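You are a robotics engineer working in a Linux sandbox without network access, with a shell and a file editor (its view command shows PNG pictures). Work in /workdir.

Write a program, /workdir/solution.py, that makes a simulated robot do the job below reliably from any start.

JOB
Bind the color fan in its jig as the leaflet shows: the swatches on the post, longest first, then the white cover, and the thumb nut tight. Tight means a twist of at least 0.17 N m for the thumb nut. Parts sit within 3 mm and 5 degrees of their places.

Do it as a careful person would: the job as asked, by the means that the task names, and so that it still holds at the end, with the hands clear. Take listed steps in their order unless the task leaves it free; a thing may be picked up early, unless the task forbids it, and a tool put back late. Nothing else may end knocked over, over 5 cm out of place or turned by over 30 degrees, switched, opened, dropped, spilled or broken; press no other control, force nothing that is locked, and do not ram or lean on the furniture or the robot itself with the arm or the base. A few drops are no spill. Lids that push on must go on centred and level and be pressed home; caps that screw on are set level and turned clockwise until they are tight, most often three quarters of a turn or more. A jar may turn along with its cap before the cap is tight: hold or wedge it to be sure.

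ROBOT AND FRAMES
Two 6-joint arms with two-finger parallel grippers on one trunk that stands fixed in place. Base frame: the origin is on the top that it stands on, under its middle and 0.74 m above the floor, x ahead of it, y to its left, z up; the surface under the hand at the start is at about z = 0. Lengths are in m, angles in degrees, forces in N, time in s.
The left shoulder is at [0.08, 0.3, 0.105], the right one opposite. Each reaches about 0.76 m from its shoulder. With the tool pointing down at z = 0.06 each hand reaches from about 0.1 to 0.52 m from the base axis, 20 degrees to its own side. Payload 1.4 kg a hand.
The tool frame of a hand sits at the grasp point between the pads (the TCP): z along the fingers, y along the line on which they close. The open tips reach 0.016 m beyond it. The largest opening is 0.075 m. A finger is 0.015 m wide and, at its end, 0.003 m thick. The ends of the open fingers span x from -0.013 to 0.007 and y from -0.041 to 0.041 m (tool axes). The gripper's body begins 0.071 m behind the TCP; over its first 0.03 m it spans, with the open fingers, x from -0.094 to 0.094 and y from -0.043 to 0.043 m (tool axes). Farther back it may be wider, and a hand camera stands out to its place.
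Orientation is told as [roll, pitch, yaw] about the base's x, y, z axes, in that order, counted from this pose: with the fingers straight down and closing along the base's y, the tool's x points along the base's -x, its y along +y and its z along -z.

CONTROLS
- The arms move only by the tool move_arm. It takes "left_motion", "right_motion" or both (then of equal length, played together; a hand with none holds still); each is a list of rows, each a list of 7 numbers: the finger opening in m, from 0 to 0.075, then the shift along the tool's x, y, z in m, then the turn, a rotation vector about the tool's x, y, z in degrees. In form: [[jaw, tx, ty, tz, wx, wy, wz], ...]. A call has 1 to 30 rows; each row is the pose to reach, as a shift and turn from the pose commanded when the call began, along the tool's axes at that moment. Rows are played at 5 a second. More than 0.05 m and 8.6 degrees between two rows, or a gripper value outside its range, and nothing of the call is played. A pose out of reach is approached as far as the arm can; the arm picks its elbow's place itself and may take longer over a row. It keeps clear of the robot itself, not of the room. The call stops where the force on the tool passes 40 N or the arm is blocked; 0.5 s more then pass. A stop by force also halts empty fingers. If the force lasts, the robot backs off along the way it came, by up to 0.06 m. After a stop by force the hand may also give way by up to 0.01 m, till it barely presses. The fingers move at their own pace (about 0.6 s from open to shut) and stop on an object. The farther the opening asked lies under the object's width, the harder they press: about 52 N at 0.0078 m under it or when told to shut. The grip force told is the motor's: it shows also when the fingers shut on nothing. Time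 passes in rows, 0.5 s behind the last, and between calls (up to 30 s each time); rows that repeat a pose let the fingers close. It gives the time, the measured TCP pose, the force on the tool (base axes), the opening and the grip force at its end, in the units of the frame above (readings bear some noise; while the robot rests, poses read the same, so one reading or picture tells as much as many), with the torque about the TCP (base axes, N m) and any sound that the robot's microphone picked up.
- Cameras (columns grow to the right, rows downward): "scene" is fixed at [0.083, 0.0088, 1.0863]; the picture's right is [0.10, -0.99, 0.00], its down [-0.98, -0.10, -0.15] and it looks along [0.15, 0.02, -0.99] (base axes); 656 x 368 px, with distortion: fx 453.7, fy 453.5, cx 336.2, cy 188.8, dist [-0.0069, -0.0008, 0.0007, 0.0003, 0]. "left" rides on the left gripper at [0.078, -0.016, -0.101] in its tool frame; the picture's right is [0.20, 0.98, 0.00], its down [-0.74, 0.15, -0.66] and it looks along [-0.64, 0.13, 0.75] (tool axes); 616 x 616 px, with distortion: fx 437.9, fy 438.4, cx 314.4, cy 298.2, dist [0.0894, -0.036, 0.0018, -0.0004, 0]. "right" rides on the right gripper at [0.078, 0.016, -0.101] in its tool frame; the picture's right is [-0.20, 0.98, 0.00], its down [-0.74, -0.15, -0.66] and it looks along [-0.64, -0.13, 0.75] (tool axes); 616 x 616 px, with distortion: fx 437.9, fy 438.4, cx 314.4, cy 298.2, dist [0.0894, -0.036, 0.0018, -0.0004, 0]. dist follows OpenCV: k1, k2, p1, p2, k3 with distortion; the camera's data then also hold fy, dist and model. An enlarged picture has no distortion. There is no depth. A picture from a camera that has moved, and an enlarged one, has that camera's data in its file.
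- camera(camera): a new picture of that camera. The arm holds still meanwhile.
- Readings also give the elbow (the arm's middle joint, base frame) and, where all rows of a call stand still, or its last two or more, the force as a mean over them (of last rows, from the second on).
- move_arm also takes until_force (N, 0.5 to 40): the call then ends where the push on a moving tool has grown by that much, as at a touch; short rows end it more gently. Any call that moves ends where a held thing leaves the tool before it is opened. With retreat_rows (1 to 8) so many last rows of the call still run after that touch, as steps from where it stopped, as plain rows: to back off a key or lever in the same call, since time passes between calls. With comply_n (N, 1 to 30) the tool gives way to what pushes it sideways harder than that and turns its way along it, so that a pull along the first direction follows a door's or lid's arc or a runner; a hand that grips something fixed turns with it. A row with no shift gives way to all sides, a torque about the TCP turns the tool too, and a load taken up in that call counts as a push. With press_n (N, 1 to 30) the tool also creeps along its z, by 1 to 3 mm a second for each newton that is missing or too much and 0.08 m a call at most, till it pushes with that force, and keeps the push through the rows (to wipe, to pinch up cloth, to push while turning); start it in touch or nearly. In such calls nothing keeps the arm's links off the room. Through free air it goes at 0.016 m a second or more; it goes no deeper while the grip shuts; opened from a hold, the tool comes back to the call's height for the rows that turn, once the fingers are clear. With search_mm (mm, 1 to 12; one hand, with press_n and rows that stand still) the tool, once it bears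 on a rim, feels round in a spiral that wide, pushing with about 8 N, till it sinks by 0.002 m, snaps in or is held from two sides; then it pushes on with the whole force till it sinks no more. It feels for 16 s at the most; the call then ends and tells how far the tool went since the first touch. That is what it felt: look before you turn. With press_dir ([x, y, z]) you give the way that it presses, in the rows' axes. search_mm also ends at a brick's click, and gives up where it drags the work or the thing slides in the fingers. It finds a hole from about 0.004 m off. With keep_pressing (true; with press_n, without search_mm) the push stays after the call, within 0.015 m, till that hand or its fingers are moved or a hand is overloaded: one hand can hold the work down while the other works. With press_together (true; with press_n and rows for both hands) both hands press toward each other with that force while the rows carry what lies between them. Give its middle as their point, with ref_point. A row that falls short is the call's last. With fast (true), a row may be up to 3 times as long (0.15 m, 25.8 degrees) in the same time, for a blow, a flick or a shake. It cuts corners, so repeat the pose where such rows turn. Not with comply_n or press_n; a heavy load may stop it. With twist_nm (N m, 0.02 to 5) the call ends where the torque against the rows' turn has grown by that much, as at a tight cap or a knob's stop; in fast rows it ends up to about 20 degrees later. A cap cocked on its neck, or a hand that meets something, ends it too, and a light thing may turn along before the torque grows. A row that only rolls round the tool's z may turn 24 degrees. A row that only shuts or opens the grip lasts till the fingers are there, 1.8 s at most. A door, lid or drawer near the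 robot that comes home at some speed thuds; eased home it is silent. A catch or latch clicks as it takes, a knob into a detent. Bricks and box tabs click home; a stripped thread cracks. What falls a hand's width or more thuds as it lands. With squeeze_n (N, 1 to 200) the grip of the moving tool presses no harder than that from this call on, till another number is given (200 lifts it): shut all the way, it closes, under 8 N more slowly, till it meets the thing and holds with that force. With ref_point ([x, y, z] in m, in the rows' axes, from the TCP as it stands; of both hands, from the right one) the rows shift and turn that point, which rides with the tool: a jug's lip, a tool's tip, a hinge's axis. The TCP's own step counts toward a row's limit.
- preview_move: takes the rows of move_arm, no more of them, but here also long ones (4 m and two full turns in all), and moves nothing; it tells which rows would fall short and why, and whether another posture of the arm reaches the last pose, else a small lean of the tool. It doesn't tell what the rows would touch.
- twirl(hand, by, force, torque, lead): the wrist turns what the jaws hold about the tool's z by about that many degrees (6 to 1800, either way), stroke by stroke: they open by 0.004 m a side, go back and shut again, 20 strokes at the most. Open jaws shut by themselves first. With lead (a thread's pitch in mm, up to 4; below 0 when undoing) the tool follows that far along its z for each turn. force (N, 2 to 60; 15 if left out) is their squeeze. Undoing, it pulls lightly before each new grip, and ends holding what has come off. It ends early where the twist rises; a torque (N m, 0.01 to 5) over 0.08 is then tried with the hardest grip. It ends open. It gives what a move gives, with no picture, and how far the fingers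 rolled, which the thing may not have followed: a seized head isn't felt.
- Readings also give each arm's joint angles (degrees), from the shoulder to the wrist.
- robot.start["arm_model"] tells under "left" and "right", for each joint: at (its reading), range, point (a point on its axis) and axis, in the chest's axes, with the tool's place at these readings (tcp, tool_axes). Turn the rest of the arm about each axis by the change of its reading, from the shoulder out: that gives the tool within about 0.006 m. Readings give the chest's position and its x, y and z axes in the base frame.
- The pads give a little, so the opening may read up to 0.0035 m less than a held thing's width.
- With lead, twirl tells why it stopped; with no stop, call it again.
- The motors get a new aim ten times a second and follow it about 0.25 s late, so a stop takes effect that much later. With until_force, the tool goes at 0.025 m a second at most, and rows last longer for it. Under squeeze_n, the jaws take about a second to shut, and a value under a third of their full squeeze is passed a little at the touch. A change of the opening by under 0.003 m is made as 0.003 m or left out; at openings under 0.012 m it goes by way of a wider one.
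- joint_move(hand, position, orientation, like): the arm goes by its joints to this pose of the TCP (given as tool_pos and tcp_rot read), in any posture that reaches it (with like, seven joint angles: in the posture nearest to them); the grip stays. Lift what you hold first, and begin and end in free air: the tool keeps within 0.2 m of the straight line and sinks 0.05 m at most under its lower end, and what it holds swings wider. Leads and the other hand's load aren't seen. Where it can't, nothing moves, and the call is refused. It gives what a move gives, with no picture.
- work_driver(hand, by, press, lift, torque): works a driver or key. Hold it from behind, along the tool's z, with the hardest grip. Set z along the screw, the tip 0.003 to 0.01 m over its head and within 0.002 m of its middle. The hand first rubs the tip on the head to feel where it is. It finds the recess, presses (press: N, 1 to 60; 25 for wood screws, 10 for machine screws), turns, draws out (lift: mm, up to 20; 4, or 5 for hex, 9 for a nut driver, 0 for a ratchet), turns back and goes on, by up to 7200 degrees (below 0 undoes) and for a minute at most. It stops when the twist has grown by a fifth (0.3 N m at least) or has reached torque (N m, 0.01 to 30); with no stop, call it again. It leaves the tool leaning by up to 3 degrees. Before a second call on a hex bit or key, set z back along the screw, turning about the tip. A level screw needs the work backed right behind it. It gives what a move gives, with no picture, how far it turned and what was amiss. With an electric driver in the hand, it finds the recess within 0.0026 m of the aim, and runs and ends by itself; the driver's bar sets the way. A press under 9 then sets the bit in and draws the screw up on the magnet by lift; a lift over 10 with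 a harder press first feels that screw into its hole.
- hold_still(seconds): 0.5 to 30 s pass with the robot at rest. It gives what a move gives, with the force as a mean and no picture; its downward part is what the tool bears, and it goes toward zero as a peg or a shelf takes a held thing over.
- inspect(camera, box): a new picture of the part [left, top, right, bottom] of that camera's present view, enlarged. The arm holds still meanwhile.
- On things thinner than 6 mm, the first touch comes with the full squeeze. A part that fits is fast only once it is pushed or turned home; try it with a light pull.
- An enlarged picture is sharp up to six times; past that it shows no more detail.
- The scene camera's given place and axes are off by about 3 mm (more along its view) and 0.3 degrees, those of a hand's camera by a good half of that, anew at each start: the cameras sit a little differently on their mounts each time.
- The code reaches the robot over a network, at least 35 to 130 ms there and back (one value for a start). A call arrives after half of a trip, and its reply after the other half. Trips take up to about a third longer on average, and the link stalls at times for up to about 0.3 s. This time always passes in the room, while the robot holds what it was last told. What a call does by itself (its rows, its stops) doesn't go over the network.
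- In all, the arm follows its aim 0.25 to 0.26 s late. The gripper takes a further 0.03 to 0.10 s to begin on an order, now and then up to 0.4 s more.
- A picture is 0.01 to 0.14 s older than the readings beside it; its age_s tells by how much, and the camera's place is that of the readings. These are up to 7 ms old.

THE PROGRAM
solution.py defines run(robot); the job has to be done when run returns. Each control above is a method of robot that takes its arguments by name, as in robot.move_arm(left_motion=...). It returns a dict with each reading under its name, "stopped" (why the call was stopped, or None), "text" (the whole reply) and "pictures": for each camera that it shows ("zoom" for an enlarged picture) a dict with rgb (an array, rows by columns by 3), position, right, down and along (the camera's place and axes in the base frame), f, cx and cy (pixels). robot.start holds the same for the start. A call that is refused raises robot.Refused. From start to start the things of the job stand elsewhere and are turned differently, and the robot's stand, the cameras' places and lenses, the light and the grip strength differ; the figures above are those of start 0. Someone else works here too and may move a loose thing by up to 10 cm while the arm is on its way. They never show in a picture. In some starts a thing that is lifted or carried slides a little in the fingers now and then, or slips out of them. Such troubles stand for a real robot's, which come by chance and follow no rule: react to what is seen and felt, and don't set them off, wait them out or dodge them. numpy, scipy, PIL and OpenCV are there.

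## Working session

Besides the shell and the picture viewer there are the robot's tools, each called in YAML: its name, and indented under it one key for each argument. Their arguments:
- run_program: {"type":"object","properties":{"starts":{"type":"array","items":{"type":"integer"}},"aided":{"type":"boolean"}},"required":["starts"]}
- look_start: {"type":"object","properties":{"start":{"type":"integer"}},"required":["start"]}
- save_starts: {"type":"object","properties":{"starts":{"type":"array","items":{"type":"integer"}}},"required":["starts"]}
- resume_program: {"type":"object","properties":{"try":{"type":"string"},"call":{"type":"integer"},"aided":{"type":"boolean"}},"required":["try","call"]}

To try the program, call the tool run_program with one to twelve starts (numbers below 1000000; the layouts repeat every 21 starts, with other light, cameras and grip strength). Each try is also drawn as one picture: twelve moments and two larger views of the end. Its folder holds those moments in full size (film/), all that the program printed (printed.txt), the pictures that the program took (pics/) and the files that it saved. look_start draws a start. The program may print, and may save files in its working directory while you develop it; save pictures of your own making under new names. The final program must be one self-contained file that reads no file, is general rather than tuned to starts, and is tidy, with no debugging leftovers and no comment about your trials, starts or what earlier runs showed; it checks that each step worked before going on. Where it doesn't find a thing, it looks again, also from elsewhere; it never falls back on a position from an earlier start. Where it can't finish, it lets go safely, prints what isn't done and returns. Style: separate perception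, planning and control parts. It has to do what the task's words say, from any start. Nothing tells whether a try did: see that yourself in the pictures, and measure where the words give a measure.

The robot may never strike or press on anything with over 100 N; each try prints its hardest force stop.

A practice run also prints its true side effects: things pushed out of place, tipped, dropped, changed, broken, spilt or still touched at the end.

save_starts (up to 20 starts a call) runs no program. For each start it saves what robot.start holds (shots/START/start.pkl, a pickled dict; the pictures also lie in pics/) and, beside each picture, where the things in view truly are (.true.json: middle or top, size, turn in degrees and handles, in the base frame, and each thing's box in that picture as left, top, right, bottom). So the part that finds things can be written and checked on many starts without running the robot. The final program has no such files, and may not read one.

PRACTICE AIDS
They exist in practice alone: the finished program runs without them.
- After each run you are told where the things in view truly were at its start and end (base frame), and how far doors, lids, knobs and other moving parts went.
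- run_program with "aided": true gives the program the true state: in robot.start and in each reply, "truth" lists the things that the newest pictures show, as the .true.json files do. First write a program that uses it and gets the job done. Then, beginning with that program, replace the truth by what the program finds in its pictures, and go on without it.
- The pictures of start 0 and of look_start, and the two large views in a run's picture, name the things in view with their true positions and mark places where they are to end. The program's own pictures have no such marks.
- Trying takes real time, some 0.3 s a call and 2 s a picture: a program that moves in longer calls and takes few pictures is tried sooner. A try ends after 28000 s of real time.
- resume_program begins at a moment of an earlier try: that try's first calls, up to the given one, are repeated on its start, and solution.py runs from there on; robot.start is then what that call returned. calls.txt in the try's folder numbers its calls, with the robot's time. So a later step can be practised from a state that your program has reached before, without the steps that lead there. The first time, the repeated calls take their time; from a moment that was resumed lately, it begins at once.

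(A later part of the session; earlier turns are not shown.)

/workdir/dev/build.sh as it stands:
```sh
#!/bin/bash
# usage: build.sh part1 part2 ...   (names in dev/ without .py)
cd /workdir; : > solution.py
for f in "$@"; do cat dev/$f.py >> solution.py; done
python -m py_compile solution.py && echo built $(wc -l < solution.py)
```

```bash
cd /workdir/dev; cat p4_arm.py p5_plan.py
```

```text
# --------------------------------------------------------------------------------------
# Planning: the arm
# --------------------------------------------------------------------------------------

JOINTS = [0, 1, 3, 4, 5, 6]

# The robot keeps the axis of an arm's base out of these spheres round the hand: x, y, z, radius.
GUARD = np.array([(-0.020, 0, -0.055, 0.128), (0.060, 0, -0.040, 0.099)]
                 + [(x, y, z, 0.101) for x, z in ((-0.045, -0.07), (-0.04, -0.11)) for y in (-0.03, 0.03)]
                 + [(-0.010, y, -0.050, 0.096) for y in (-0.03, 0.03)])
SHOULDER_HEIGHT = 0.105
STRETCHED = 30  # with the elbow straighter than this, the joints' friction reads as a large force on the tool


class Arm:
    """Kinematics of one arm, and a running estimate of how it differs from its readings.

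    `errors` holds six joint offsets (radians), two factors for the sag under the arm's own
    weight, and the shift of the arm's base against the frame in which the things are mapped.
    """

    def __init__(self, model, chest):
        self.reference = np.radians(np.array(model["at"])[JOINTS])
        self.limits = np.radians(np.array(model["range"])[JOINTS])
        self.limits[2, 0] = np.radians(STRETCHED)
        self.points = np.array(model["point"])[JOINTS] + chest
        self.axes = unit(np.array(model["axis"])[JOINTS])
        self.tool = frame(Rotation.from_matrix(np.array(model["tool_axes"]).T).as_matrix(),
                          np.array(model["tcp"]) + chest)
        self.base = self.points[0] * [1, 1, 0]
        self.forget()

    def forget(self):
        """Go back to what is known of such an arm before it has been watched."""
        self.errors = np.r_[np.radians([0, -0.8, 0, -0.8, 0, 0, 0.1, 0.5]), 0, 0, 0]
        self.doubt = np.diag(np.r_[np.radians([1, 1, 1.2, 2, 2.5, 3, 0.05, 0.3]),
                                   0.007, 0.007, 0.002] ** 2)

    def chain(self, angles):
        """Tool poses, joint points and joint axes for rows of joint angles."""
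        angles = np.atleast_2d(angles)
        pose = np.tile(np.eye(4), (len(angles), 1, 1))
        points, axes = np.zeros((2, len(angles), 6, 3))
        for j, (point, axis) in enumerate(zip(self.points, self.axes)):
            axes[:, j] = pose[:, :3, :3] @ axis
            points[:, j] = pose[:, :3, :3] @ point + pose[:, :3, 3]
            joint = np.tile(np.eye(4), (len(angles), 1, 1))
            turned = np.outer(angles[:, j] - self.reference[j], axis)
            joint[:, :3, :3] = Rotation.from_rotvec(turned).as_matrix()
            joint[:, :3, 3] = point - joint[:, :3, :3] @ point
            pose = pose @ joint
        return pose @ self.tool, points, axes

    def bend(self, angles, errors):
        """By how much the links are turned further than the motors read."""
        tool, points, axes = self.chain(angles)
        gripper = tool[:, :3, 3] - 0.11 * tool[:, :3, 2]
        hand = [(4.4, points[:, 4]), (8.8, gripper)]
        links = [(11.8, points[:, 1:3].mean(1)), (9.8, points[:, 2:4].mean(1))]
        bend = np.tile(errors[:6], (len(tool), 1))
        for j, factor, weights in ((1, errors[6], links + hand), (3, errors[7], hand)):
            torque = sum(np.cross(at - points[:, j], -newtons * Z) for newtons, at in weights)
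            bend[:, j] += factor * np.sum(torque * axes[:, j], 1)
        return bend

    def posture(self, angles, errors=None):
        """True tool poses and joint points for rows of motor angles."""
        errors = self.errors if errors is None else errors
        tool, points, _ = self.chain(np.atleast_2d(angles) + self.bend(angles, errors))
        return shift(*errors[8:]) @ tool, points + errors[8:]

    def true_pose(self, angles, read, errors=None):
        return self.posture(angles, errors)[0][0] @ inverse(self.chain(angles)[0][0]) @ read

    def bodies(self, angles):
        """Convex bodies, in the map's frame, that cover the arm."""
        tool, points = self.posture(angles)
        cube = 0.042 * box_corners((-1, 1), (-1, 1), (-1, 1))
        links = [np.vstack([a + cube, b + cube]) for a, b in zip(points[0], points[0, 1:])]
        hand = [box_corners((-0.10, 0.012), (-0.07, 0.07), (-0.17, TIP)),
                box_corners((0, 0.105), (-0.035, 0.035), (-0.13, -0.09))]
        return links + [carry(tool[0], body) for body in hand]

    def solve(self, poses):
        """Motor angles for true tool poses, and the room to the nearest joint limit in degrees."""
        goals = shift(*-self.errors[8:]) @ np.array(poses).reshape(-1, 4, 4)
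        angles = self.first_guess(goals)
        for _ in range(14):
            tool, points, axes = self.chain(angles)
            twist = Rotation.from_matrix(goals[:, :3, :3] @ tool[:, :3, :3].transpose(0, 2, 1))
            miss = np.c_[goals[:, :3, 3] - tool[:, :3, 3], 0.2 * twist.as_rotvec()]
            rates = np.concatenate([np.cross(axes, tool[:, None, :3, 3] - points), 0.2 * axes], 2)
            step = np.linalg.solve(rates @ rates.transpose(0, 2, 1) + 1e-5 * np.eye(6),
                                   rates @ miss[..., None])[..., 0]
            angles += step * 0.5 / np.maximum(np.abs(step).max(1, keepdims=True), 0.5)
        angles[:, 5] = np.radians(wrap(np.degrees(angles[:, 5])))
        angles -= self.bend(angles, self.errors)
        room = np.degrees(np.minimum(angles - self.limits[:, 0], self.limits[:, 1] - angles).min(1))
        return angles, np.where(np.linalg.norm(miss, axis=1) < 3e-4, room, -90.0)

    def leeway(self, angles):
        """For rows of motor angles, how far the hand is from where the robot would stop it short of the base."""
        tools = self.chain(angles)[0]
        centres = GUARD[:, :3] @ tools[:, :3, :3].transpose(0, 2, 1) + tools[:, None, :3, 3] - self.base
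        centres[..., 2] = np.maximum(centres[..., 2] - SHOULDER_HEIGHT, 0)
        return (np.linalg.norm(centres, axis=2) - GUARD[:, 3]).min(1)

    def first_guess(self, goals):
        wrist = goals[:, :3, 3] - 0.166 * goals[:, :3, 2] - self.base
        bearing = np.arctan2(wrist[:, 1], wrist[:, 0])
        roll = np.arctan2(-goals[:, 1, 0], -goals[:, 0, 0]) - bearing
        angles = np.tile(np.radians([0.0, 20, 85, 65, 90, 0]), (len(goals), 1))
        angles[:, 0] = bearing * np.sign(self.axes[0, 2])
        angles[:, 5] = np.radians(wrap(np.degrees(roll))) * -np.sign(self.axes[0, 2])
        return angles

    def learn(self, angles, read, thing_in_tool, thing, covariance):
        """Refine `errors` from the sight of a thing whose pose is known within `covariance`."""
        def miss(errors):
            return to_step(inverse(thing) @ self.true_pose(angles, read, errors) @ thing_in_tool)

        now = miss(self.errors)
        slopes = np.array([miss(self.errors + 1e-5 * s) - now for s in np.eye(11)]).T / 1e-5
        total = slopes @ self.doubt @ slopes.T + covariance + spread(0.0012, 0.35, 0.35)
        if now @ np.linalg.solve(total, now) > 60:
            return
        gain = self.doubt @ slopes.T @ np.linalg.inv(total)
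        self.errors = self.errors - gain @ now
        self.doubt = self.doubt - gain @ slopes @ self.doubt


# --------------------------------------------------------------------------------------
# Planning: grasps, places and routes
# --------------------------------------------------------------------------------------

Box = namedtuple("Box", "inverse half berth skin")  # berth: the gap that is liked round its rounded skin
Grasp = namedtuple("Grasp", "pose cost")            # the tool's pose in the part's frame
Plan = namedtuple("Plan", "side grasp spot")        # no spot: the part goes onto the post

FOLDED = np.radians([0.0, -12, 112, 78, 90, 0])
PARKED = FOLDED + np.radians([-90, 0, 0, 0, 0, 0])
SEARCH_POSTURES = [np.radians([bearing, -28, 105, 84, 90, roll]) for bearing in (45, 0, -45) for roll in (-90, 0, 90)]
OUTWARD = np.radians(-40)                           # beyond this bearing the room is unknown: swing folded
INWARD = np.radians(35)                             # beyond this one the folded arm nears the trunk
HOVER = 0.072                                       # the fingertips' height over the table, on the way
ABOVE_POST = POST_TOP + 0.012
LONGEST_STROKE = 180


def box(pose, xs, ys, zs, berth=0.003, skin=0.0):
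    limits = np.array([xs, ys, zs], float)
    return Box(inverse(pose @ shift(*limits.mean(1))), np.ptp(limits, axis=1) / 2, berth, skin)


def part_box(part, pose):
    return box(pose, (-part.back, part.length - part.back), (-part.width / 2, part.width / 2), (0, part.height))


def opening_for(part):
    return part.width + 0.016


def hand_spheres(gap):
    """Rows of x, y, z and radius, in the tool's frame, that fill the hand."""
    rows = [(x, y, -0.084, 0.027) for x in (-0.076, -0.044, -0.012) for y in (-0.03, 0, 0.03)]
    rows += [(-0.044, 0, z, 0.045) for z in (-0.12, -0.16)]
    rows += [(0.085, y, -0.109, 0.028) for y in (-0.016, 0.016)] + [(0.04, 0, -0.115, 0.025)]
    for z in (0.0145, 0.011, 0.006, 0.0, -0.008, -0.018, -0.03, -0.045, -0.06):
        x0, x1, thick = (np.interp(-z, -FINGER[:, 0], FINGER[:, k]) for k in (1, 2, 3))
        for x in np.linspace(x0 + thick / 2, x1 - thick / 2, 4):
            rows += [(x, side * (gap + thick) / 2, z, thick / 2) for side in (-1, 1)]
    return np.array(rows)


def grasp_pose(x, heading, pitch, roll, depth):
    """The tool with its fingertips at x of the part, the lowest of them `depth` under it.

    With no heading the camera is on the side of the hole; pitch lowers the camera.
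    """
    rotation = turn(Z, heading) @ turn(Y, -pitch) @ turn(X, roll) @ FINGERS_DOWN
    lowest = carry(rotation, box_corners(FINGER[0, 1:3], (0,), (0,)))[:, 2].min()
    return shift(x, 0, -depth - lowest) @ rotation @ shift(z=-TIP)


def grasps_of(part, for_post, shallow=False):
    """Ways to hold a part. Those for the post keep the hole in view and the hand nearly upright.

    Shallow ones do not reach under the part. The cover needs them: its seat is just under the post's step.
    """
    if part is NUT:
        leans = [(0, 0)] if for_post else itertools.product((-25, 0, 15, 30, 40, 45), (-14, 0, 14))
        return [Grasp(grasp_pose(0, heading, pitch, roll, -part.foot), abs(pitch) / 20 + abs(roll) / 10)
                for pitch, roll in leans for heading in range(0, 360, 10)]
    pitches = np.arange(-20, 41, 10) if for_post else (-40, -35, *range(-30, 41, 10))
    places = np.arange(0 if for_post else -0.010, 0.056, 0.005)
    depths = (0.0,) if shallow or (for_post and part is COVER) else (0.0025, 0.0)
    grasps = []
    for heading, pitch, roll, x, depth in itertools.product(
            (0, 180), pitches, (0,) if for_post else (-14, 0, 14), places, depths):
        if depth or not roll:
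            cost = (pitch / 25) ** 2 + abs(roll) / 5 + abs(x - (0.035 if heading else 0.015)) / 0.04
            grasps.append(Grasp(grasp_pose(x, heading, pitch, roll, depth), cost + (not depth)))
    return grasps


NUT_GRASP = grasp_pose(0, 0, 0, 0, -NUT.foot)


def depth_of(part, grasp):
    """How far the fingertips reach under a part that is held in this pose."""
    tips = box_corners(FINGER[0, 1:3], (-part.width / 2, part.width / 2), (TIP,))
    return -carry(grasp, tips)[:, 2].min()


def letting_go(part, grasp):
    """The tool's pose over a part's place with the fingertips just clear of what lies below."""
    return shift(z=max(0.0, depth_of(part, grasp) + 0.0005)) @ grasp


def raised(angles, degrees):
    """Joint angles with the whole arm tipped up at the shoulder."""
    return angles - np.radians([0, degrees, 0, 0, 0, 0])


def distances(points, obstacle):
    """Signed distances from points to a box."""
    beyond = np.abs(carry(obstacle.inverse, points)) - obstacle.half
    return np.linalg.norm(np.maximum(beyond, 0), axis=-1) + np.minimum(beyond.max(-1), 0) - obstacle.skin


class Planner:
    """Chooses grasps and routes that keep the arms off the things on the map."""

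    def __init__(self, world, arms):
        self.world, self.arms = world, arms
        self.failures = []  # parts with the plans that did not work out

    def obstacles(self, side, without=None):
        world, origin = self.world, np.eye(4)
        boxes = [box(origin, (-2, 2), (-2, 2), (-1, 0)), box(origin, (-0.06, 0.06), (-0.06, 0.06), (0, 1))]
        for name, arm in self.arms.items():
            radius, top = (0.05, SHOULDER_HEIGHT) if name == side else (0.125, 0.4)
            boxes.append(box(shift(*arm.base), (0, 0), (0, 0), (0, top), skin=radius))
        if world.leaflet is not None:
            board = world.leaflet @ turn(Y, np.degrees(np.arctan2(*LEAFLET_TOP)))
            half = LEAFLET_WIDTH / 2
            boxes.append(box(board, (0, 0.1), (-half, half), (0, np.hypot(*LEAFLET_TOP)), 0.025))
        if world.jig is not None:
            rim = POCKET_Y + 0.007
            boxes += [box(world.jig, PLATE_X, (-PLATE_Y, PLATE_Y), (0, PLATE_TOP)),
                      box(world.jig, np.add(POCKET_X, (-0.007, 0.007)), (-rim, rim), (0, SWATCHES[0].seat))]
            boxes += [box(world.jig @ shift(*at), (-radius, radius), (-radius, radius), (0, top))
                      for at, radius, top in [(0 * Z, POST_RADIUS, POST_TOP)]
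                      + [(pin, PIN_RADIUS, PIN_TOP) for pin in PINS]]
            boxes += [part_box(part, world.jig @ shift(z=part.seat)) for part in world.stack]
        for part, pose in world.rests.items():
            for x in part.length / 2 - part.back + np.array([-RAIL_OFFSET, RAIL_OFFSET]):
                boxes.append(box(pose, (x - RAIL_WIDTH / 2, x + RAIL_WIDTH / 2), (-0.036, 0.036), (-RAIL_TOP, 0)))
        return boxes + [part_box(part, pose) for part, pose in world.loose.items() if part is not without]

    def clearances(self, side, angles, spheres, boxes):
        """The gap between the arm and each box, for each row of joint angles."""
        tools, joints = self.arms[side].posture(angles)
        shares = np.linspace(0, 1, 5)[:, None]
        forearm = joints[:, None, 2] * (1 - shares) + joints[:, None, 3] * shares
        hand = spheres[:, :3] @ tools[:, :3, :3].transpose(0, 2, 1) + tools[:, None, :3, 3]
        centres = np.concatenate([hand, forearm, joints[:, 4:5]], 1)
        radii = np.r_[spheres[:, 3], np.full(6, 0.05)]
        return np.array([(distances(centres, obstacle) - radii).min(1) for obstacle in boxes]).T

    def costs(self, side, part, tools, rise=0.015):
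        """How awkward it is to work at each tool pose and to rise from it; infinite where it can't be."""
        arm = self.arms[side]
        angles, room = arm.solve(tools)
        room = np.minimum(room, arm.solve(shift(z=rise) @ tools)[1])
        costs = np.full(len(tools), np.inf)
        leeway = arm.leeway(angles)
        reached = (room > 3.5) & (leeway > 0.003)
        if reached.any():
            boxes = self.obstacles(side, part)
            spheres = np.vstack([hand_spheres(part.width), hand_spheres(opening_for(part))])
            gaps = self.clearances(side, angles[reached], spheres, boxes)
            berths = np.array([obstacle.berth for obstacle in boxes])
            elbow = np.degrees(angles[reached, 2])
            strains = [3 - room[reached] / 4, 200 * (0.018 - leeway[reached]), (48 - elbow) / 3, (elbow - 132) / 4]
            total = 250 * np.clip(berths - gaps, 0, None).sum(1) + np.clip(strains, 0, None).sum(0)
            costs[reached] = np.where(gaps.min(1) > -0.001, total, np.inf)
        return costs

    def costs_at_post(self, side, part, grasps):
        costs = np.array([grasp.cost for grasp in grasps])
        if part is NUT:
            first, angle = self.nut_stroke(side)
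            nut = self.world.loose[NUT]
            if self.world.is_on_post(NUT, nut):
                start = self.world.jig @ turn(Z, first) @ NUT_GRASP
                costs = costs + [gap_between(start, nut @ grasp.pose)[1] / 10 for grasp in grasps]
            return costs + (LONGEST_STROKE / angle if angle >= 60 else np.inf)
        seats = np.array([self.world.jig @ shift(z=part.seat) @ letting_go(part, g.pose) for g in grasps])
        return costs + self.costs(side, part, seats, ABOVE_POST - part.seat)

    def distrust(self, side, part, grasps):
        """Further costs for grasps that are like those that have failed."""
        poses = np.array([grasp.pose for grasp in grasps])
        costs = np.zeros(len(poses))
        for failed_part, plan in self.failures:
            if failed_part is part and plan.side == side:
                unlike = (poses - plan.grasp.pose) / (0.4, 0.4, 0.4, 0.02)
                costs += np.exp(-0.5 * np.sum(unlike ** 2, (1, 2)))
        return costs

    def choose(self, part):
        """The best way to bring a part to the post: at once, or by way of a spot on the table."""
        pose = self.world.loose[part]
        grasps = grasps_of(part, True, self.world.is_on_post(part, pose))
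        at_post = {side: self.costs_at_post(side, part, grasps) + self.distrust(side, part, grasps)
                   for side in self.arms}
        cost, side, grasp = self.cheapest(part, pose, grasps, at_post)
        plans = [(cost, Plan(side, grasp, None))] if np.isfinite(cost) else []
        if plans and (cost < 7 or self.world.is_on_post(part, pose)):
            return plans[0][1]
        fetches = grasps_of(part, False)
        tools = pose @ np.array([grasp.pose for grasp in fetches])
        at_start = {side: self.costs(side, part, tools) + self.distrust(side, part, fetches)
                    + [grasp.cost for grasp in fetches] for side in self.arms}
        for spot in self.free_spots(part):
            onward = self.cheapest(part, spot, grasps, at_post)[0]
            if np.isfinite(onward):
                cost, side, grasp = self.cheapest(part, spot, fetches, at_start, setting_down=True)
                if np.isfinite(cost):
                    plans.append((cost + onward + 3 * gap_between(pose, spot)[0], Plan(side, grasp, spot)))
                    if len(plans) >= 12:
                        break
        return min(plans, key=lambda plan: plan[0])[1] if plans else None

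    def cost_of_taking(self, part, plan):
        return self.costs(plan.side, part, [self.world.loose[part] @ plan.grasp.pose])[0]

    def cheapest(self, part, pose, grasps, other_costs, setting_down=False):
        """The hand and grasp with the least cost at `pose` and at the other end of the way."""
        best = (np.inf, None, None)
        for side, others in other_costs.items():
            usable = [i for i in np.argsort(others)[:120] if np.isfinite(others[i])]
            if usable:
                tools = [letting_go(part, grasps[i].pose) if setting_down else grasps[i].pose for i in usable]
                costs = others[usable] + self.costs(side, part, pose @ np.array(tools))
                if costs.min() < best[0]:
                    best = (costs.min(), side, grasps[usable[costs.argmin()]])
        return best

    def free_spots(self, part):
        """Poses on the bare table between the things, those near the jig and in line with it first."""
        world = self.world
        known = [arm.base for arm in self.arms.values()] + [world.jig[:3, 3]]
        known += [pose[:3, 3] for pose in world.rests.values()]
        if world.leaflet is not None:
            known += list(carry(world.leaflet, leaflet_body()))
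        hull = cv2.convexHull(np.array(known, np.float32)[:, :2].copy())
        boxes = [obstacle for side in self.arms for obstacle in self.obstacles(side, part)[1:]]
        rim = rim_of(part, 0.012)[0]
        yaws = yaw_of(world.loose[part] if part is NUT else world.jig) + np.arange(-90, 91, 30)
        spots = np.array([flat((x, y, 0), yaw) for x in np.arange(0.14, 0.6, 0.03)
                          for y in np.arange(-0.6, 0.6, 0.03) for yaw in yaws])
        outlines = rim @ spots[:, :3, :3].transpose(0, 2, 1) + spots[:, None, :3, 3] + 0.002 * Z
        free = np.min([distances(outlines, obstacle).min(1) for obstacle in boxes], 0) > 0.025
        spots = [spot for spot, outline in zip(spots[free], outlines[free])
                 if all(cv2.pointPolygonTest(hull, point[:2].tolist(), False) > 0 for point in outline[::3])]
        return sorted(spots, key=lambda spot: gap_between(spot, world.jig)[0] + gap_between(spot, world.jig)[1] / 900)

    def suits_post(self, side, part, held):
        """Whether a part can go onto the post as it now lies in the fingers."""
        grasp = inverse(held)
        if part is NUT:
            return lean_of(grasp @ FINGERS_DOWN) < 12
        return depth_of(part, grasp) < 0.009 and np.isfinite(self.costs_at_post(side, part, [Grasp(grasp, 0)])[0])

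    def spot_for(self, side, part, held, near):
        """The free spot nearest to a pose on which a hand can set down what it holds; None if there is none."""
        spots = sorted(self.free_spots(part), key=lambda spot: gap_between(spot, near)[0])
        costs = self.costs(side, part, np.array(spots) @ letting_go(part, inverse(held))) if spots else []
        return next((spot for spot, cost in zip(spots, costs) if cost < 2), None)

    def jig_view(self, side, height):
        """Joint angles from which a hand's camera has the post and an end of the jig in view."""
        grasps = grasps_of(COVER, True)
        grasp = grasps[self.costs_at_post(side, COVER, grasps).argmin()]
        return self.hover(side, self.world.jig @ shift(z=POST_TOP) @ grasp.pose, height)

    def part_view(self, side, tool):
        """Joint angles over a grasp; a leaning hand is drawn back, to keep the part in its camera's view."""
        return self.hover(side, shift(*-0.04 * tool[:2, 2]) @ tool)

    def nut_stroke(self, side):
        """The longest clockwise stroke of a hand at the nut on the post: its first heading and its angle."""
        headings = np.arange(360, 0, -10)
        tools = np.array([self.world.jig @ flat(NUT.seat * Z, heading) @ NUT_GRASP for heading in headings])
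        free = np.tile(self.costs(side, NUT, tools, ABOVE_POST - NUT.seat) < 1.5, 2)
        counts = [np.argmin(free[first:]) for first in range(len(headings))]
        angle = 10 * (max(counts) - 1)
        spare = max(0, angle - LONGEST_STROKE)
        return headings[np.argmax(counts)] - spare / 2, angle - spare

    def is_roomy(self, side, angles, spheres):
        return self.clearances(side, angles, spheres, self.obstacles(side)).min() > 0.03

    def hover(self, side, tool, height=HOVER):
        """Joint angles over a tool pose; what is out of reach straight up is made up by the shoulder."""
        arm = self.arms[side]
        rise = max(height - carry(tool, TIP * Z)[2], 0.01)
        shares = np.linspace(1, 0, 6)
        angles, room = arm.solve([shift(z=share * rise) @ tool for share in shares])
        room = np.minimum(room, (np.degrees(angles[:, 2]) - STRETCHED) / 6)
        best = np.argmax(np.minimum(room, 2) + 1e-3 * shares)
        angles[best, 1] -= (1 - shares[best]) * rise / np.hypot(*(tool[:2, 3] - arm.base[:2]))
        return angles[best]

    def route(self, side, start, goal, spheres, without=None):
        """Joint angles to pass through on the shortest clear way by higher postures. None if there is none."""
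        boxes = self.obstacles(side, without)
        needed = np.minimum(self.clearances(side, [start, goal], spheres, boxes).min(0) - 0.002, 0.02)
        stops = [start, goal] + [raised(end, degrees) for end in (start, goal) for degrees in (5, 12, 25)]
        first_folded = len(stops)
        stops += [raised(np.r_[bearing, FOLDED[1:5], end[5]], degrees) for end in (start, goal)
                  for bearing in (end[0], np.clip(end[0], OUTWARD, INWARD)) for degrees in (0, 20)]
        lengths = np.abs(np.array(stops)[:, None] - stops).max(2)

        def is_clear(a, b):
            bearings = stops[a][0], stops[b][0]
            unmapped = self.world.jig is None or min(bearings) < OUTWARD
            if unmapped and np.ptp(bearings) > 0.01 and min(a, b) < first_folded:
                return False
            path = np.linspace(stops[a], stops[b], int(lengths[a, b] / 0.03) + 2)
            return (self.clearances(side, path, spheres, boxes) > needed).all()

        queue, reached = [(0, 0, [0])], set()
        while queue:
            _, length, way = heapq.heappop(queue)
            if way[-1] not in reached and (way == [0] or is_clear(*way[-2:])):
                if way[-1] == 1:
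                    return [stops[i] for i in way[1:]]
                reached.add(way[-1])
                for i, further in enumerate(length + lengths[way[-1]] + 0.1):
                    heapq.heappush(queue, (further + lengths[i, 1], further, way + [i]))
        return None
```

```bash
cd /workdir/dev; cat p6_hand.py
```

```text
# --------------------------------------------------------------------------------------
# Control: one hand
# --------------------------------------------------------------------------------------

PUSH = 0.012  # a command this much deeper makes the soft arm push with about 6 N


class Trouble(Exception):
    """A step did not work out."""


class Hand:
    """Moves one hand in the frame of the map and takes its pictures."""

    def __init__(self, robot, side, readings):
        self.robot, self.side, self.readings = robot, side, readings
        self.arm = Arm(robot.start["arm_model"][side], np.array(robot.start["chest position"]))
        self.mount = inverse(self.read) @ Picture(robot.start["pictures"][side]).pose
        self.aim = self.read    # the pose last commanded
        self.lead = 0.0         # by how much that lay above the tool, when last in free air
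        self.jaw = WIDE_OPEN
        self.part = None        # the part between the fingers
        self.held = None        # its pose in the tool's frame
        self.free_twists = []   # the twists read while the nut ran freely
        self.calibrated = False

    def reading(self, name):
        return self.readings[f"{self.side}_{name}"]

    @property
    def read(self):
        """The tool's pose as the motors tell it."""
        rotation = Rotation.from_euler("xyz", self.reading("tcp_rot"), degrees=True)
        return frame(rotation.as_matrix(), self.reading("tool_pos")) @ FINGERS_DOWN

    @property
    def angles(self):
        return np.radians(np.array(self.reading("joint angles"))[JOINTS])

    @property
    def pose(self):
        """The best estimate of the tool's true pose."""
        return self.arm.true_pose(self.angles, self.read)

    @property
    def gap(self):
        return self.reading("finger_gap")

    @property
    def twist(self):
        """The torque against a clockwise turn, friction included."""
        return self.reading("wrist_torque")[2]

    def is_at(self, angles):
        return np.abs(self.angles - angles).max() < np.radians(6)

    def holds(self, part):
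        return self.jaw == 0 and abs(self.gap - part.width) < 0.005

    def height_over(self, jig):
        """How high the held part is in the frame of the jig."""
        return (inverse(jig) @ self.pose @ self.held)[2, 3]

    def spheres(self):
        """Spheres that fill the hand and what it holds."""
        if self.part is None:
            return hand_spheres(self.jaw)
        points = carry(self.held, body_of(self.part))
        return np.vstack([hand_spheres(self.gap), np.c_[points, np.full(len(points), 0.002)]])

    def play(self, poses, **options):
        """Command one pose of the motors' tool after the other. Tells whether a twist has ended that."""
        for first in range(0, len(poses), 30):
            chunk = poses[first:first + 30]
            steps = [to_step(inverse(self.aim) @ pose) for pose in chunk]
            rows = [[self.jaw, *step[:3].tolist(), *np.degrees(step[3:]).tolist()] for step in steps]
            try:
                reply = self.robot.move_arm(**{f"{self.side}_motion": rows}, **options)
            except self.robot.Refused as refusal:
                raise Trouble(f"a move was refused ({refusal})") from refusal
            self.readings.update({name: value for name, value in reply.items() if name != "pictures"})
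            self.aim = self.read if reply["stopped"] or "out of reach" in reply["text"] else chunk[-1]
            if reply["stopped"] and "twist_nm" in options and "torque grew" in reply["stopped"]:
                return True
            if reply["stopped"]:
                raise Trouble(reply["stopped"])
        return False

    def line_to(self, aim, pace):
        way, angle = gap_between(self.aim, aim)
        count = int(max(way / pace, angle / min(6.0, 400 * pace))) + 1
        return [blend(self.aim, aim, (i + 1) / count) for i in range(count)]

    def step_to(self, goal):
        """The step of the motors' tool that takes the true tool to `goal`."""
        angles, room = self.arm.solve([self.pose, goal])
        if room.min() < -60:
            return inverse(self.pose) @ goal
        here, there = self.arm.chain(angles)[0]
        return inverse(here) @ there

    def glide(self, goal, pace=0.008):
        """Go straight to a true pose, taking off any push that the hand still gives."""
        self.play(self.line_to(self.read @ self.step_to(goal), pace))

    def nudge(self, goal, pace=0.003):
        """From free air, go a little further to a true pose, keeping the lead that the joints' friction needs."""
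        self.lead = (self.aim - self.read)[2, 3]
        self.play(self.line_to(self.aim @ self.step_to(goal), pace))

    def aim_anew(self, goal):
        """The command for a true pose, when the last nudge has been held up on its way down."""
        return shift(z=self.lead - (self.aim - self.read)[2, 3]) @ self.aim @ self.step_to(goal)

    def ease(self):
        """Take the push off what holds the hand up."""
        self.play([self.aim_anew(self.pose)])

    def dab(self, goal, lift):
        """Lift the hand a little off what holds it up, and come down anew toward a true pose."""
        aim = self.aim_anew(goal)
        self.play([shift(z=lift) @ self.aim] + [shift(z=share * lift) @ aim for share in np.linspace(1, 0, 6)])

    def wriggle(self, goal, radius):
        """Push toward a true pose and stroke to and fro across it, so that a hole finds its way over an edge."""
        aim = self.aim_anew(goal)
        stroke = radius * np.array([0.7, 1, 0.3, -0.7, -1, -0.3])
        self.play([shift(*way * direction) @ aim for direction in circle(1.0, 3) for way in stroke] + [aim])

    def arc(self, degrees, pace):
        """Commands that turn the held nut clockwise about its upright axis, beginning with the present one."""
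        centre = shift(*(self.pose @ self.held)[:3, 3])
        goals = [centre @ turn(Z, -angle) @ inverse(centre) @ self.pose
                 for angle in np.linspace(0, degrees, int(degrees / pace) + 2)]
        poses = self.arm.chain(self.arm.solve(goals)[0])[0]
        return list(self.aim @ inverse(poses[0]) @ poses)

    def come_back(self, path):
        """Let go of the nut and turn back over it along the commands that it has been turned by.

        Some of the push has to stay until then, or the hand may lift the fan out of its pocket.
        """
        self.set_jaw(opening_for(NUT))
        back = [shift(z=PUSH) @ aim for aim in path[::-2] + path[:1]]
        self.play(back + [blend(back[-1], path[0], 0.5), path[0]], fast=True)

    def screw(self, degrees, twist):
        """One stroke: push on the held nut and turn it, let go, and come back. Tells whether it met the twist."""
        path = self.arc(degrees, 7.5)
        self.play([shift(z=-share * PUSH) @ path[0] for share in (0.5, 1)])
        met = self.play([shift(z=-PUSH) @ aim for aim in path[1:]], twist_nm=twist)
        if met:
            done = np.argmin([gap_between(aim, self.aim)[1] for aim in path])
            path = [shift(z=PUSH / 4) @ aim for aim in path[:done + 1]]
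        else:
            self.free_twists.append(self.twist)
            self.play([shift(z=PUSH / 2) @ self.aim])
        self.come_back(path)
        return met

    def strain(self, degrees, twist):
        """A stroke in small steps, up to this twist beyond the friction. Gives the twist that was reached."""
        friction = max(0.08, np.median(self.free_twists)) if len(self.free_twists) > 2 else 0.12
        path, reached = self.arc(degrees, 4), [0.0]
        for aim in path[1:]:
            self.play([shift(z=-PUSH) @ aim] * 3)
            reached.append(self.twist - friction)
            if reached[-1] > twist or reached[-1] < max(reached) - 0.12:  # or the fingers slip
                break
        self.play([shift(z=PUSH / 2) @ self.aim])
        self.come_back(path[:len(reached)])
        return max(reached)

    def swing(self, route, pace=0.03):
        """Move through rows of joint angles."""
        path = []
        for start, end in zip([self.angles, *route], route):
            poses = self.arm.chain(np.linspace(start, end, 9))[0]
            way, angle = np.max([gap_between(a, b) for a, b in zip(poses, poses[1:])], 0) * 8
            count = int(max(way / pace, angle / 6.5)) + 1
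            path += list(self.arm.chain(np.linspace(start, end, count + 1)[1:])[0])
        self.aim = self.read
        offset = inverse(self.arm.chain(self.angles)[0][0]) @ self.read
        self.play([pose @ offset for pose in path])
        self.aim = self.read

    def set_jaw(self, opening):
        self.jaw = float(opening)
        if opening:
            self.part = None
        self.play([self.aim] * 3)

    def calibrate_mount(self):
        """Find from the sight of the fingertips where the camera truly sits."""
        reply = self.robot.inspect(camera=self.side, box=[150, 110, 480, 440])
        self.mount = measure_mount(Picture(reply["pictures"]["zoom"]), self.mount, self.gap)

    def learn(self, fit, pose, doubt=0):
        """Refine the arm's model from a fit of a thing whose true pose is known within `doubt`."""
        self.arm.learn(self.angles, self.read, inverse(self.pose) @ fit.pose, pose, fit.covariance + doubt)

    def look(self, region=None):
        """A picture, or an enlarged region of one, placed in the map and with the hand marked as hidden."""
        if region is None:
            picture = Picture(self.robot.camera(camera=self.side)["pictures"][self.side])
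        else:
            picture = Picture(self.robot.inspect(camera=self.side, box=region)["pictures"]["zoom"])
        picture.pose = self.pose @ self.mount
        picture.hidden = picture.covered_by([carry(inverse(self.mount), body)
                                             for body in gripper_bodies(self.gap)], 0.0015)
        return picture
```

```bash
cd /workdir/dev; cat p7_job.py; cat v.py; cat e12.py; cat b.sh
```

```text
# --------------------------------------------------------------------------------------
# Control: the job
# --------------------------------------------------------------------------------------

ATTEMPTS = 12
DABS = 0.0016 * np.array([(0, 0), (0, 0), (1, 0), (-1, 0), (0, 1), (0, -1), (0, 0), (1.8, 0), (-1.8, 0), (0, 0)])
OFF_POST = 0.0017   # a nut on the post lies farther off its place only when the fan is out of its pocket
MOST_TURN = 3600    # the nut needs about six turns
SNUG = 0.12         # N m; at this twist the nut has come to bear
TIGHT = 0.24        # N m; the job asks for 0.17


def part_way(seen, wanted, gain):
    """A pose at the wanted height that makes good only a share of the other differences."""
    pose = blend(seen, wanted, gain)
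    pose[2, 3] = wanted[2, 3]
    return pose


class Job:
    def __init__(self, robot):
        self.robot = robot
        readings = {name: value for name, value in robot.start.items() if name != "pictures"}
        self.hands = {side: Hand(robot, side, readings) for side in ("left", "right")}
        self.world = Map()
        self.planner = Planner(self.world, {side: hand.arm for side, hand in self.hands.items()})

    # Getting about

    def travel(self, hand, goal):
        for _ in range(3):
            route = self.planner.route(hand.side, hand.angles, goal, hand.spheres(), hand.part)
            if route is None:
                raise Trouble(f"there is no clear way for the {hand.side} arm")
            hand.swing(route)
            if hand.is_at(goal):
                return
        raise Trouble(f"the {hand.side} arm does not get where it is sent")

    def park(self, hand):
        if not hand.is_at(PARKED):
            self.travel(hand, PARKED)

    def park_both(self):
        for hand in self.hands.values():
            self.park(hand)

    def take_turn(self, side):
        """Give one hand the table."""
        for other in self.hands.values():
            if other.side != side:
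                self.park(other)
        return self.hands[side]

    def rise(self, hand):
        """Straight up out of the things, then on to the height of the ways."""
        height = carry(hand.pose, TIP * Z)[2]
        if height < POST_TOP:
            hand.glide(shift(z=0.015) @ hand.pose, 0.004)
        if height < HOVER - 0.008:
            hand.swing([self.planner.hover(hand.side, hand.pose)], 0.01)

    # Finding things

    def scene_pictures(self):
        """The scene camera's view of the table in enlarged pieces, then as a whole."""
        whole = Picture(self.robot.camera(camera="scene")["pictures"]["scene"])
        pictures = [Picture(self.robot.inspect(camera="scene", box=region)["pictures"]["zoom"])
                    for region in tiles_of(whole)] + [whole]
        for picture in pictures:
            picture.hide([body for hand in self.hands.values() for body in hand.arm.bodies(hand.angles)], 0.008)
        return pictures

    def search(self, found, earlier=()):
        """Look from above, then with each hand's camera, until `found()`."""
        self.park_both()
        self.world.read_overview(self.scene_pictures() + list(earlier))
        for side, posture in itertools.product(self.hands, SEARCH_POSTURES):
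            if found():
                break
            hand = self.take_turn(side)
            route = self.planner.route(side, hand.angles, posture, hand.spheres())
            if route and self.planner.is_roomy(side, posture, hand.spheres()):
                hand.swing(route)
                self.world.read_picture(hand.look())
        return found()

    def find_jig(self):
        """The first look round: with the arms where they stand, and with them out of the way."""
        self.search(lambda: self.world.jig is not None, self.scene_pictures())

    def calibrate(self, hand):
        """Learn from a look at the jig how the arm differs from its readings."""
        world = self.world
        hand.arm.forget()
        hand.calibrate_mount()
        for height in HOVER + np.array([0.02, 0.06, 0.0]):
            self.travel(hand, self.planner.jig_view(hand.side, height))
            picture = hand.look()
            fits = [measure_jig(picture, jig, spread(0.02, 5, 5), world.stack, ROUGH)
                    for jig in (world.jig, world.jig @ END_FOR_END)]
            pins = [agreement(fit, "pin") if fit else 0.0 for fit in fits]
            if pins[1] > max(pins[0] + 0.3, 0.7) and not world.stack:
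                world.jig = world.jig @ END_FOR_END
                break
            if fits[0] and agreement(fits[0], "end", "pin") > 0.7:
                hand.learn(fits[0], world.jig)
                hand.calibrated = True
                return
        raise Trouble("the jig does not lie as it was seen")

    # Picking up and putting down

    def sight(self, hand, part, grasp):
        """Go over a part and find it anew. Tells whether it lies about where it was expected."""
        expected = self.world.loose[part]
        if abs(hand.jaw - opening_for(part)) > 0.001:
            hand.set_jaw(opening_for(part))
        self.travel(hand, self.planner.part_view(hand.side, expected @ grasp))
        picture = hand.look()
        fit = self.world.locate(picture, part)
        self.world.read_picture(picture)
        if fit is None:
            if self.world.loose[part] is expected:
                del self.world.loose[part]
            raise Trouble(f"the {part.name} is not where it was seen")
        if part is NUT:
            fit = fit._replace(pose=fit.pose @ turn(Z, yaw_of(inverse(fit.pose) @ expected)))
        if self.world.note_part(part, fit.pose):
            hand.learn(fit, self.world.loose[part], spread((0.02, 0.02, 0.0005), 0.3, 20))
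        way, angle = gap_between(expected, self.world.loose[part])
        return way < 0.015 and angle < 6

    def get_over(self, hand, part, plan):
        """Bring the open hand over a part, going after it if it has moved. Gives its pose as this hand sees it."""
        cost = self.planner.cost_of_taking(part, plan)
        on_post = self.world.is_on_post(part, self.world.loose[part])
        for _ in range(3):
            is_there = self.sight(hand, part, plan.grasp.pose)
            pose = self.world.loose[part]
            if self.planner.cost_of_taking(part, plan) > cost + 2 or self.world.is_on_post(part, pose) != on_post:
                break
            if is_there:
                return pose
        raise Trouble(f"the {part.name} has to be taken in another way")

    def follow(self, hand, part, pose):
        """Measure again a part that the hand is coming down on."""
        picture = hand.look()
        fit = measure_part(picture, part, pose, spread(0.003, 1, 1.5), (0.005, *FINE))
        if not is_plain(picture, part, fit):
            raise Trouble(f"the {part.name} is not where it was a moment ago")
        return fit.pose

    def approach(self, hand, part, pose, grasp):
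        """Come down until the open fingers are just over their place on a part. Gives the part's pose."""
        hand.glide(pose @ shift(z=0.022) @ grasp)
        pose = self.follow(hand, part, pose)
        hand.nudge(part_way(hand.pose, pose @ shift(z=0.008) @ grasp, 0.8))
        return pose

    def grip(self, hand, part, pose, grasp):
        """From close by, bring the fingers to their place on a part and shut them."""
        def is_within(across, upward):
            miss = (inverse(pose) @ (hand.pose - pose @ grasp))[:3, 3]
            return (np.abs(miss) < (across, across, upward)).all()

        for _ in range(5):
            pose = self.follow(hand, part, pose)
            if is_within(0.002, 0.0015 if part is NUT else 0.001):
                break
            hand.nudge(part_way(hand.pose, pose @ grasp, 0.8))
        if not is_within(0.004, 0.003):
            raise Trouble(f"the hand does not get to the {part.name}")
        if abs(depth_of(part, grasp)) < 0.001 and pose[2, 3] < RAIL_TOP / 2:
            hand.nudge(shift(z=-0.0015) @ hand.pose)
        held = inverse(hand.pose) @ pose
        if part is NUT:
            held = held @ turn(Z, -yaw_of(NUT_GRASP @ held))
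        hand.set_jaw(0)
        if not hand.holds(part):
            raise Trouble(f"the fingers missed the {part.name}")
        hand.part, hand.held = part, shift(y=-held[1, 3]) @ held

    def check_hold(self, hand, picture, anew=False):
        """See whether the part has slid in the fingers; if so, measure in an enlargement how it lies."""
        part, before = hand.part, hand.pose @ hand.held
        fits = (measure_part(picture, part, before, doubt, reaches)
                for doubt, reaches in ((spread(0.002, 2, 1.5), FINE), (spread(0.008, 8, 4), COARSE)))
        fit = next((fit for fit in fits if is_plain(picture, part, fit)), None)
        if fit is None or not hand.holds(part):
            raise Trouble(f"the {part.name} is not seen in the fingers")
        if anew or has_moved(picture, before, fit.pose):
            middle = (carry(fit.pose, part.height * Z) + carry(hand.pose, TIP * Z)) / 2
            closer = hand.look(region_round(picture, middle, 210))
            doubt = fit.covariance + spread(0.001, 0.3, 0.3)
            fit = measure_part(closer, part, fit.pose, doubt, (0.0008, 0.0005, 0.0003))
            hand.held = inverse(hand.pose) @ fit.pose

    def set_down(self, hand, spot):
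        part = hand.part
        goal = spot @ letting_go(part, inverse(hand.held))
        self.travel(hand, self.planner.hover(hand.side, goal))
        hand.glide(shift(z=0.015) @ goal)
        hand.glide(shift(z=-0.003) @ goal, 0.003)
        hand.glide(hand.pose)
        self.world.loose[part] = spot
        hand.set_jaw(opening_for(part))

    # Work at the post

    def view_jig(self, hand, jig):
        """The jig's pose as a hand that holds a part over it sees it."""
        picture = hand.look()
        self.check_hold(hand, picture)
        hidden = picture.covered_by([carry(inverse(hand.mount) @ hand.held, body_of(hand.part))], 0.001)
        for doubt, reaches in ((spread(0.0015, 0.7, 0.7), FINE), (spread(0.005, 2, 2), COARSE)):
            fit = measure_jig(picture, jig, doubt, self.world.stack, reaches, hidden)
            if fit is not None:
                return fit.pose
        hand.calibrated = False
        raise Trouble("the jig is not seen under the hand")

    def thread_on(self, hand):
        """Bring the held part's hole over the post's tip and onto it. Gives the jig's pose as seen there."""
        part, jig = hand.part, self.world.jig
        tip = flat(POST_TOP * Z, self.planner.nut_stroke(hand.side)[0] if part is NUT else 0)

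        def toward(offset, gain):
            pose = part_way(hand.pose @ hand.held, jig @ shift(*offset) @ tip, gain)
            return pose @ inverse(hand.held)

        self.travel(hand, self.planner.hover(hand.side, jig @ tip @ inverse(hand.held)))
        for height, gain in ((0.011, 1.0), (0.004, 0.7), (-0.006, 0.6)):
            jig = self.view_jig(hand, jig)
            if not self.planner.suits_post(hand.side, part, hand.held):
                raise Trouble(f"the {part.name} lies badly in the fingers")
            hand.nudge(toward((0, 0, height), gain), 0.003 if height > 0 else 0.002)
        for x, y in DABS:
            if hand.height_over(jig) < entry_of(part):
                return jig
            jig = self.view_jig(hand, jig)
            hand.dab(toward((x, y, -0.006), 0.75), 0.010)
        raise Trouble(f"the {part.name} does not go over the post")

    def lower(self, hand, jig):
        """Take a swatch down the post, past the step, and let go of it over its seat."""
        def toward(height):
            return part_way(hand.pose @ hand.held, jig @ shift(z=height), 0.6) @ inverse(hand.held)

        part = hand.part
        hand.nudge(toward(POST_STEP - 0.005), 0.002)
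        for radius in (0.002, 0.003, 0.002, 0.003):
            if hand.height_over(jig) > POST_STEP - 0.0009:
                hand.dab(toward(POST_STEP - 0.005), 0.008)
            if hand.height_over(jig) > POST_STEP - 0.0009:
                hand.wriggle(toward(POST_STEP - 0.004), radius)
        release = part.seat + max(0.0, depth_of(part, inverse(hand.held)))
        if release + 0.002 < hand.height_over(jig) < POST_STEP - 0.0009:
            hand.nudge(toward(release))
        self.world.loose[part] = hand.pose @ hand.held
        hand.set_jaw(part.width + 0.012)

    def is_seated(self, hand, part, jig):
        picture = hand.look()
        fit = measure_jig(picture, jig, spread(0.003, 1, 1), self.world.stack + [part], (0.005, *FINE))
        if fit is None:
            return False
        seat = fit.pose @ shift(z=part.seat)
        play = 0.003 if part is NUT else 0.0004
        fit = measure_part(picture, part, seat, spread((play, play, 0.003), 1.5, 2), (0.004, *FINE))
        x, y, z = carry(inverse(seat), fit.pose[:3, 3])
        across, upward = (OFF_POST, 0.0022) if part is NUT else (0.003, 0.004)
        return is_plain(picture, part, fit) and gap_between(seat, fit.pose)[1] < 3.5 \
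            and np.hypot(x, y) < across and abs(z) < upward

    def bind(self, hand, jig):
        """Finish with a held part that has the post in its hole."""
        part = hand.part
        if part is NUT:
            self.tighten(hand, jig)
        else:
            self.lower(hand, jig)
        hand.glide(shift(z=ABOVE_POST - carry(hand.pose, TIP * Z)[2]) @ hand.pose)
        if not self.is_seated(hand, part, jig):
            raise Trouble(f"the {part.name} is not seen on its seat")
        self.world.add_to_stack(part)

    def settle_fan(self, hand, jig):
        """With the nut in hand, work the fan back into its pocket if it has ridden up. Gives the jig's pose."""
        for radius in (0.004, 0.006, 0.005) * 3:
            jig = self.view_jig(hand, jig)
            nut = (hand.pose @ hand.held)[:3, 3]
            x, y, z = carry(inverse(jig), nut)
            if np.hypot(x, y) < OFF_POST and z < self.world.nut_height + 0.002:
                self.world.nut_height = min(self.world.nut_height, z)
                return jig
            place = shift(*(carry(jig, (x / 4, y / 4, z - 0.006)) - nut)) @ hand.pose
            hand.dab(place, 0.008)
            hand.wriggle(shift(z=-0.006) @ hand.pose, radius)
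            hand.ease()
        raise Trouble("the fan does not lie in its pocket")

    def tighten(self, hand, jig):
        """Screw the nut down stroke by stroke until it bears on the cover, then pull it tight."""
        first, angle = self.planner.nut_stroke(hand.side)
        hand.ease()
        snug = False
        for _ in range(MOST_TURN // angle):
            jig = self.settle_fan(hand, jig)
            nut = self.world.loose[NUT] = flat((hand.pose @ hand.held)[:3, 3], yaw_of(jig) + first)
            if not snug or hand.height_over(jig) > NUT.seat + 0.002:
                snug = hand.screw(angle, SNUG)
            elif hand.strain(min(angle, 120), TIGHT + 0.08) > TIGHT:
                return
            else:
                snug = False
            self.grip(hand, NUT, nut, NUT_GRASP)
        raise Trouble("the thumb nut does not get tight")

    # The order of things

    def try_part(self, part):
        """One go at bringing a part to its seat, or to a better place to take it from."""
        if part is NUT and self.world.nut_is_threaded:
            self.world.loose[NUT] = self.world.jig @ shift(z=self.world.nut_height)
        if part not in self.world.loose and not self.search(lambda: part in self.world.loose):
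            raise Trouble(f"the {part.name} is not found")
        plan = self.planner.choose(part)
        if plan is None:
            del self.world.loose[part]
            raise Trouble(f"the {part.name} lies where no hand can take it")
        try:
            self.carry_out(plan, part)
        except Trouble:
            self.planner.failures.append((part, plan))
            raise

    def carry_out(self, plan, part):
        hand = self.take_turn(plan.side)
        if not hand.calibrated:
            self.calibrate(hand)
        grasp = plan.grasp.pose
        pose = self.get_over(hand, part, plan)
        if not self.world.is_on_post(part, pose):
            self.grip(hand, part, self.approach(hand, part, pose, grasp), grasp)
            self.rise(hand)
            self.check_hold(hand, hand.look(), True)
            if plan.spot is None:
                self.bind(hand, self.thread_on(hand))
            else:
                self.set_down(hand, plan.spot)
        elif part is not NUT and self.is_seated(hand, part, self.world.jig):
            self.world.add_to_stack(part)
        else:  # it hangs on the post; lifting it could take the whole fan out of the jig
            self.grip(hand, part, self.approach(hand, part, pose, grasp), grasp)
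            self.bind(hand, self.view_jig(hand, self.world.jig))
        self.rise(hand)

    def free_hands(self):
        """Put down what a trouble has left in a hand, and bring both hands up."""
        for hand in self.hands.values():
            part = hand.part
            if part is not None:
                pose = hand.pose @ hand.held
                on_post = self.world.is_on_post(part, pose)
                self.world.loose[part] = pose if on_post else flat((*pose[:2, 3], 0), yaw_of(pose))
                if hand.holds(part) and not on_post:
                    self.rise(hand)
                    spot = self.planner.spot_for(hand.side, part, hand.held, pose)
                    self.set_down(hand, self.world.loose[part] if spot is None else spot)
            if hand.jaw == 0:
                hand.set_jaw(opening_for(COVER))
            self.rise(hand)

    def persist(self, step, is_done, attempts=ATTEMPTS):
        """Repeat a step, each time from empty hands, until it has had its effect. Tells whether it has."""
        for _ in range(attempts):
            try:
                self.free_hands()
                step()
            except Trouble as trouble:
                print(f"Trouble: {trouble}.")
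            if is_done():
                return True
        return False

    def work(self):
        """Bind the parts in their order, as far as that goes."""
        world = self.world
        if self.persist(self.find_jig, lambda: world.jig is not None, 2):
            for part in PARTS:
                if not self.persist(functools.partial(self.try_part, part), lambda: part in world.stack):
                    break

    def withdraw(self):
        self.persist(self.park_both, lambda: all(hand.jaw and hand.is_at(PARKED) for hand in self.hands.values()), 4)


def run(robot):
    job = Job(robot)
    try:
        job.work()
    finally:
        job.withdraw()
    missing = [part.name for part in PARTS if part not in job.world.stack]
    print(f"Not done: {', '.join(missing)}." if missing else "The fan is bound and its nut is tight.")
# usage: v.py run n n n ...  (draws logged fits); suffix r = raw
for f in('p1_common','p1b_shapes','p2_fit','p3_outline','p3b_map','dbg'): exec(open(f'/workdir/dev/{f}.py').read())
import glob
PN={p.name:p for p in PARTS}
def rundir(a): return '/workdir/runs/'+a if os.path.isdir('/workdir/runs/'+a) else sorted(glob.glob('/workdir/runs/'+a+'*'))[-1]
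_C={}
def pics(run):
    if run not in _C: _C[run]=pickle.load(open(run+'/pics.pkl','rb'))
    return _C[run]
def load(run,n):
    e=pics(run)[n]; p=Picture.__new__(Picture); p.rgb=cv2.imread(f'{run}/p{n}.png')[...,::-1].astype(np.float32); p.pose=e['pose']; p.focal=e['focal']; p.centre=e['centre']; p.dist=e['dist']; p.hidden=np.zeros(p.rgb.shape[:2],np.uint8)
    p.hidden=p.covered_by([carry(inverse(e['mount']),b) for b in gripper_bodies(e['gap'])],0.0015); p.table=e.get('table'); return p,e
if __name__=='__main__':
    run=rundir(sys.argv[1]); ims=[]
    for a in sys.argv[2:]:
        n=int(a.strip('r')); p,e=load(run,n); im=p.rgb[...,::-1].astype(np.uint8).copy()
        if 'r' not in a:
            im=draw(p,np.eye(4),lambda e,r:[]); hid=p.hidden
            for name,pose in dict(e['fits']).items():
                rel=inverse(p.pose)@pose
                if name=='jig': im=draw(p,rel,jig_outline,im=im,col=(255,255,0),hidden=hid)
                else:
                    im=draw(p,rel,part_outline(PN[name],p.table_colour),im=im)
                    if e['part']: hid=p.covered_by([carry(rel,body_of(PN[name]))],0.001)
        cv2.putText(im,'p%d'%n,(5,20),0,0.7,(0,255,255),2); ims.append(im)
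    sheet(ims,3 if len(ims)!=4 else 2)

def _run(robot):
    j,s=resume_job(robot.r,'023_start1',1,240); h=j.hands['left']; h.part=None; h.jaw=opening_for(NUT); h.aim=h.read
    j.world.nut_height=0.0388; j.world.loose[NUT]=j.world.jig@shift(z=0.04)
    print(j.persist(functools.partial(j.try_part,NUT),lambda:NUT in j.world.stack,4)); j.withdraw()
#!/bin/bash
/workdir/dev/build.sh p1_common p1b_shapes p2_fit p3_outline p3b_map p4_arm p5_plan p6_hand p7_job "$@"
```

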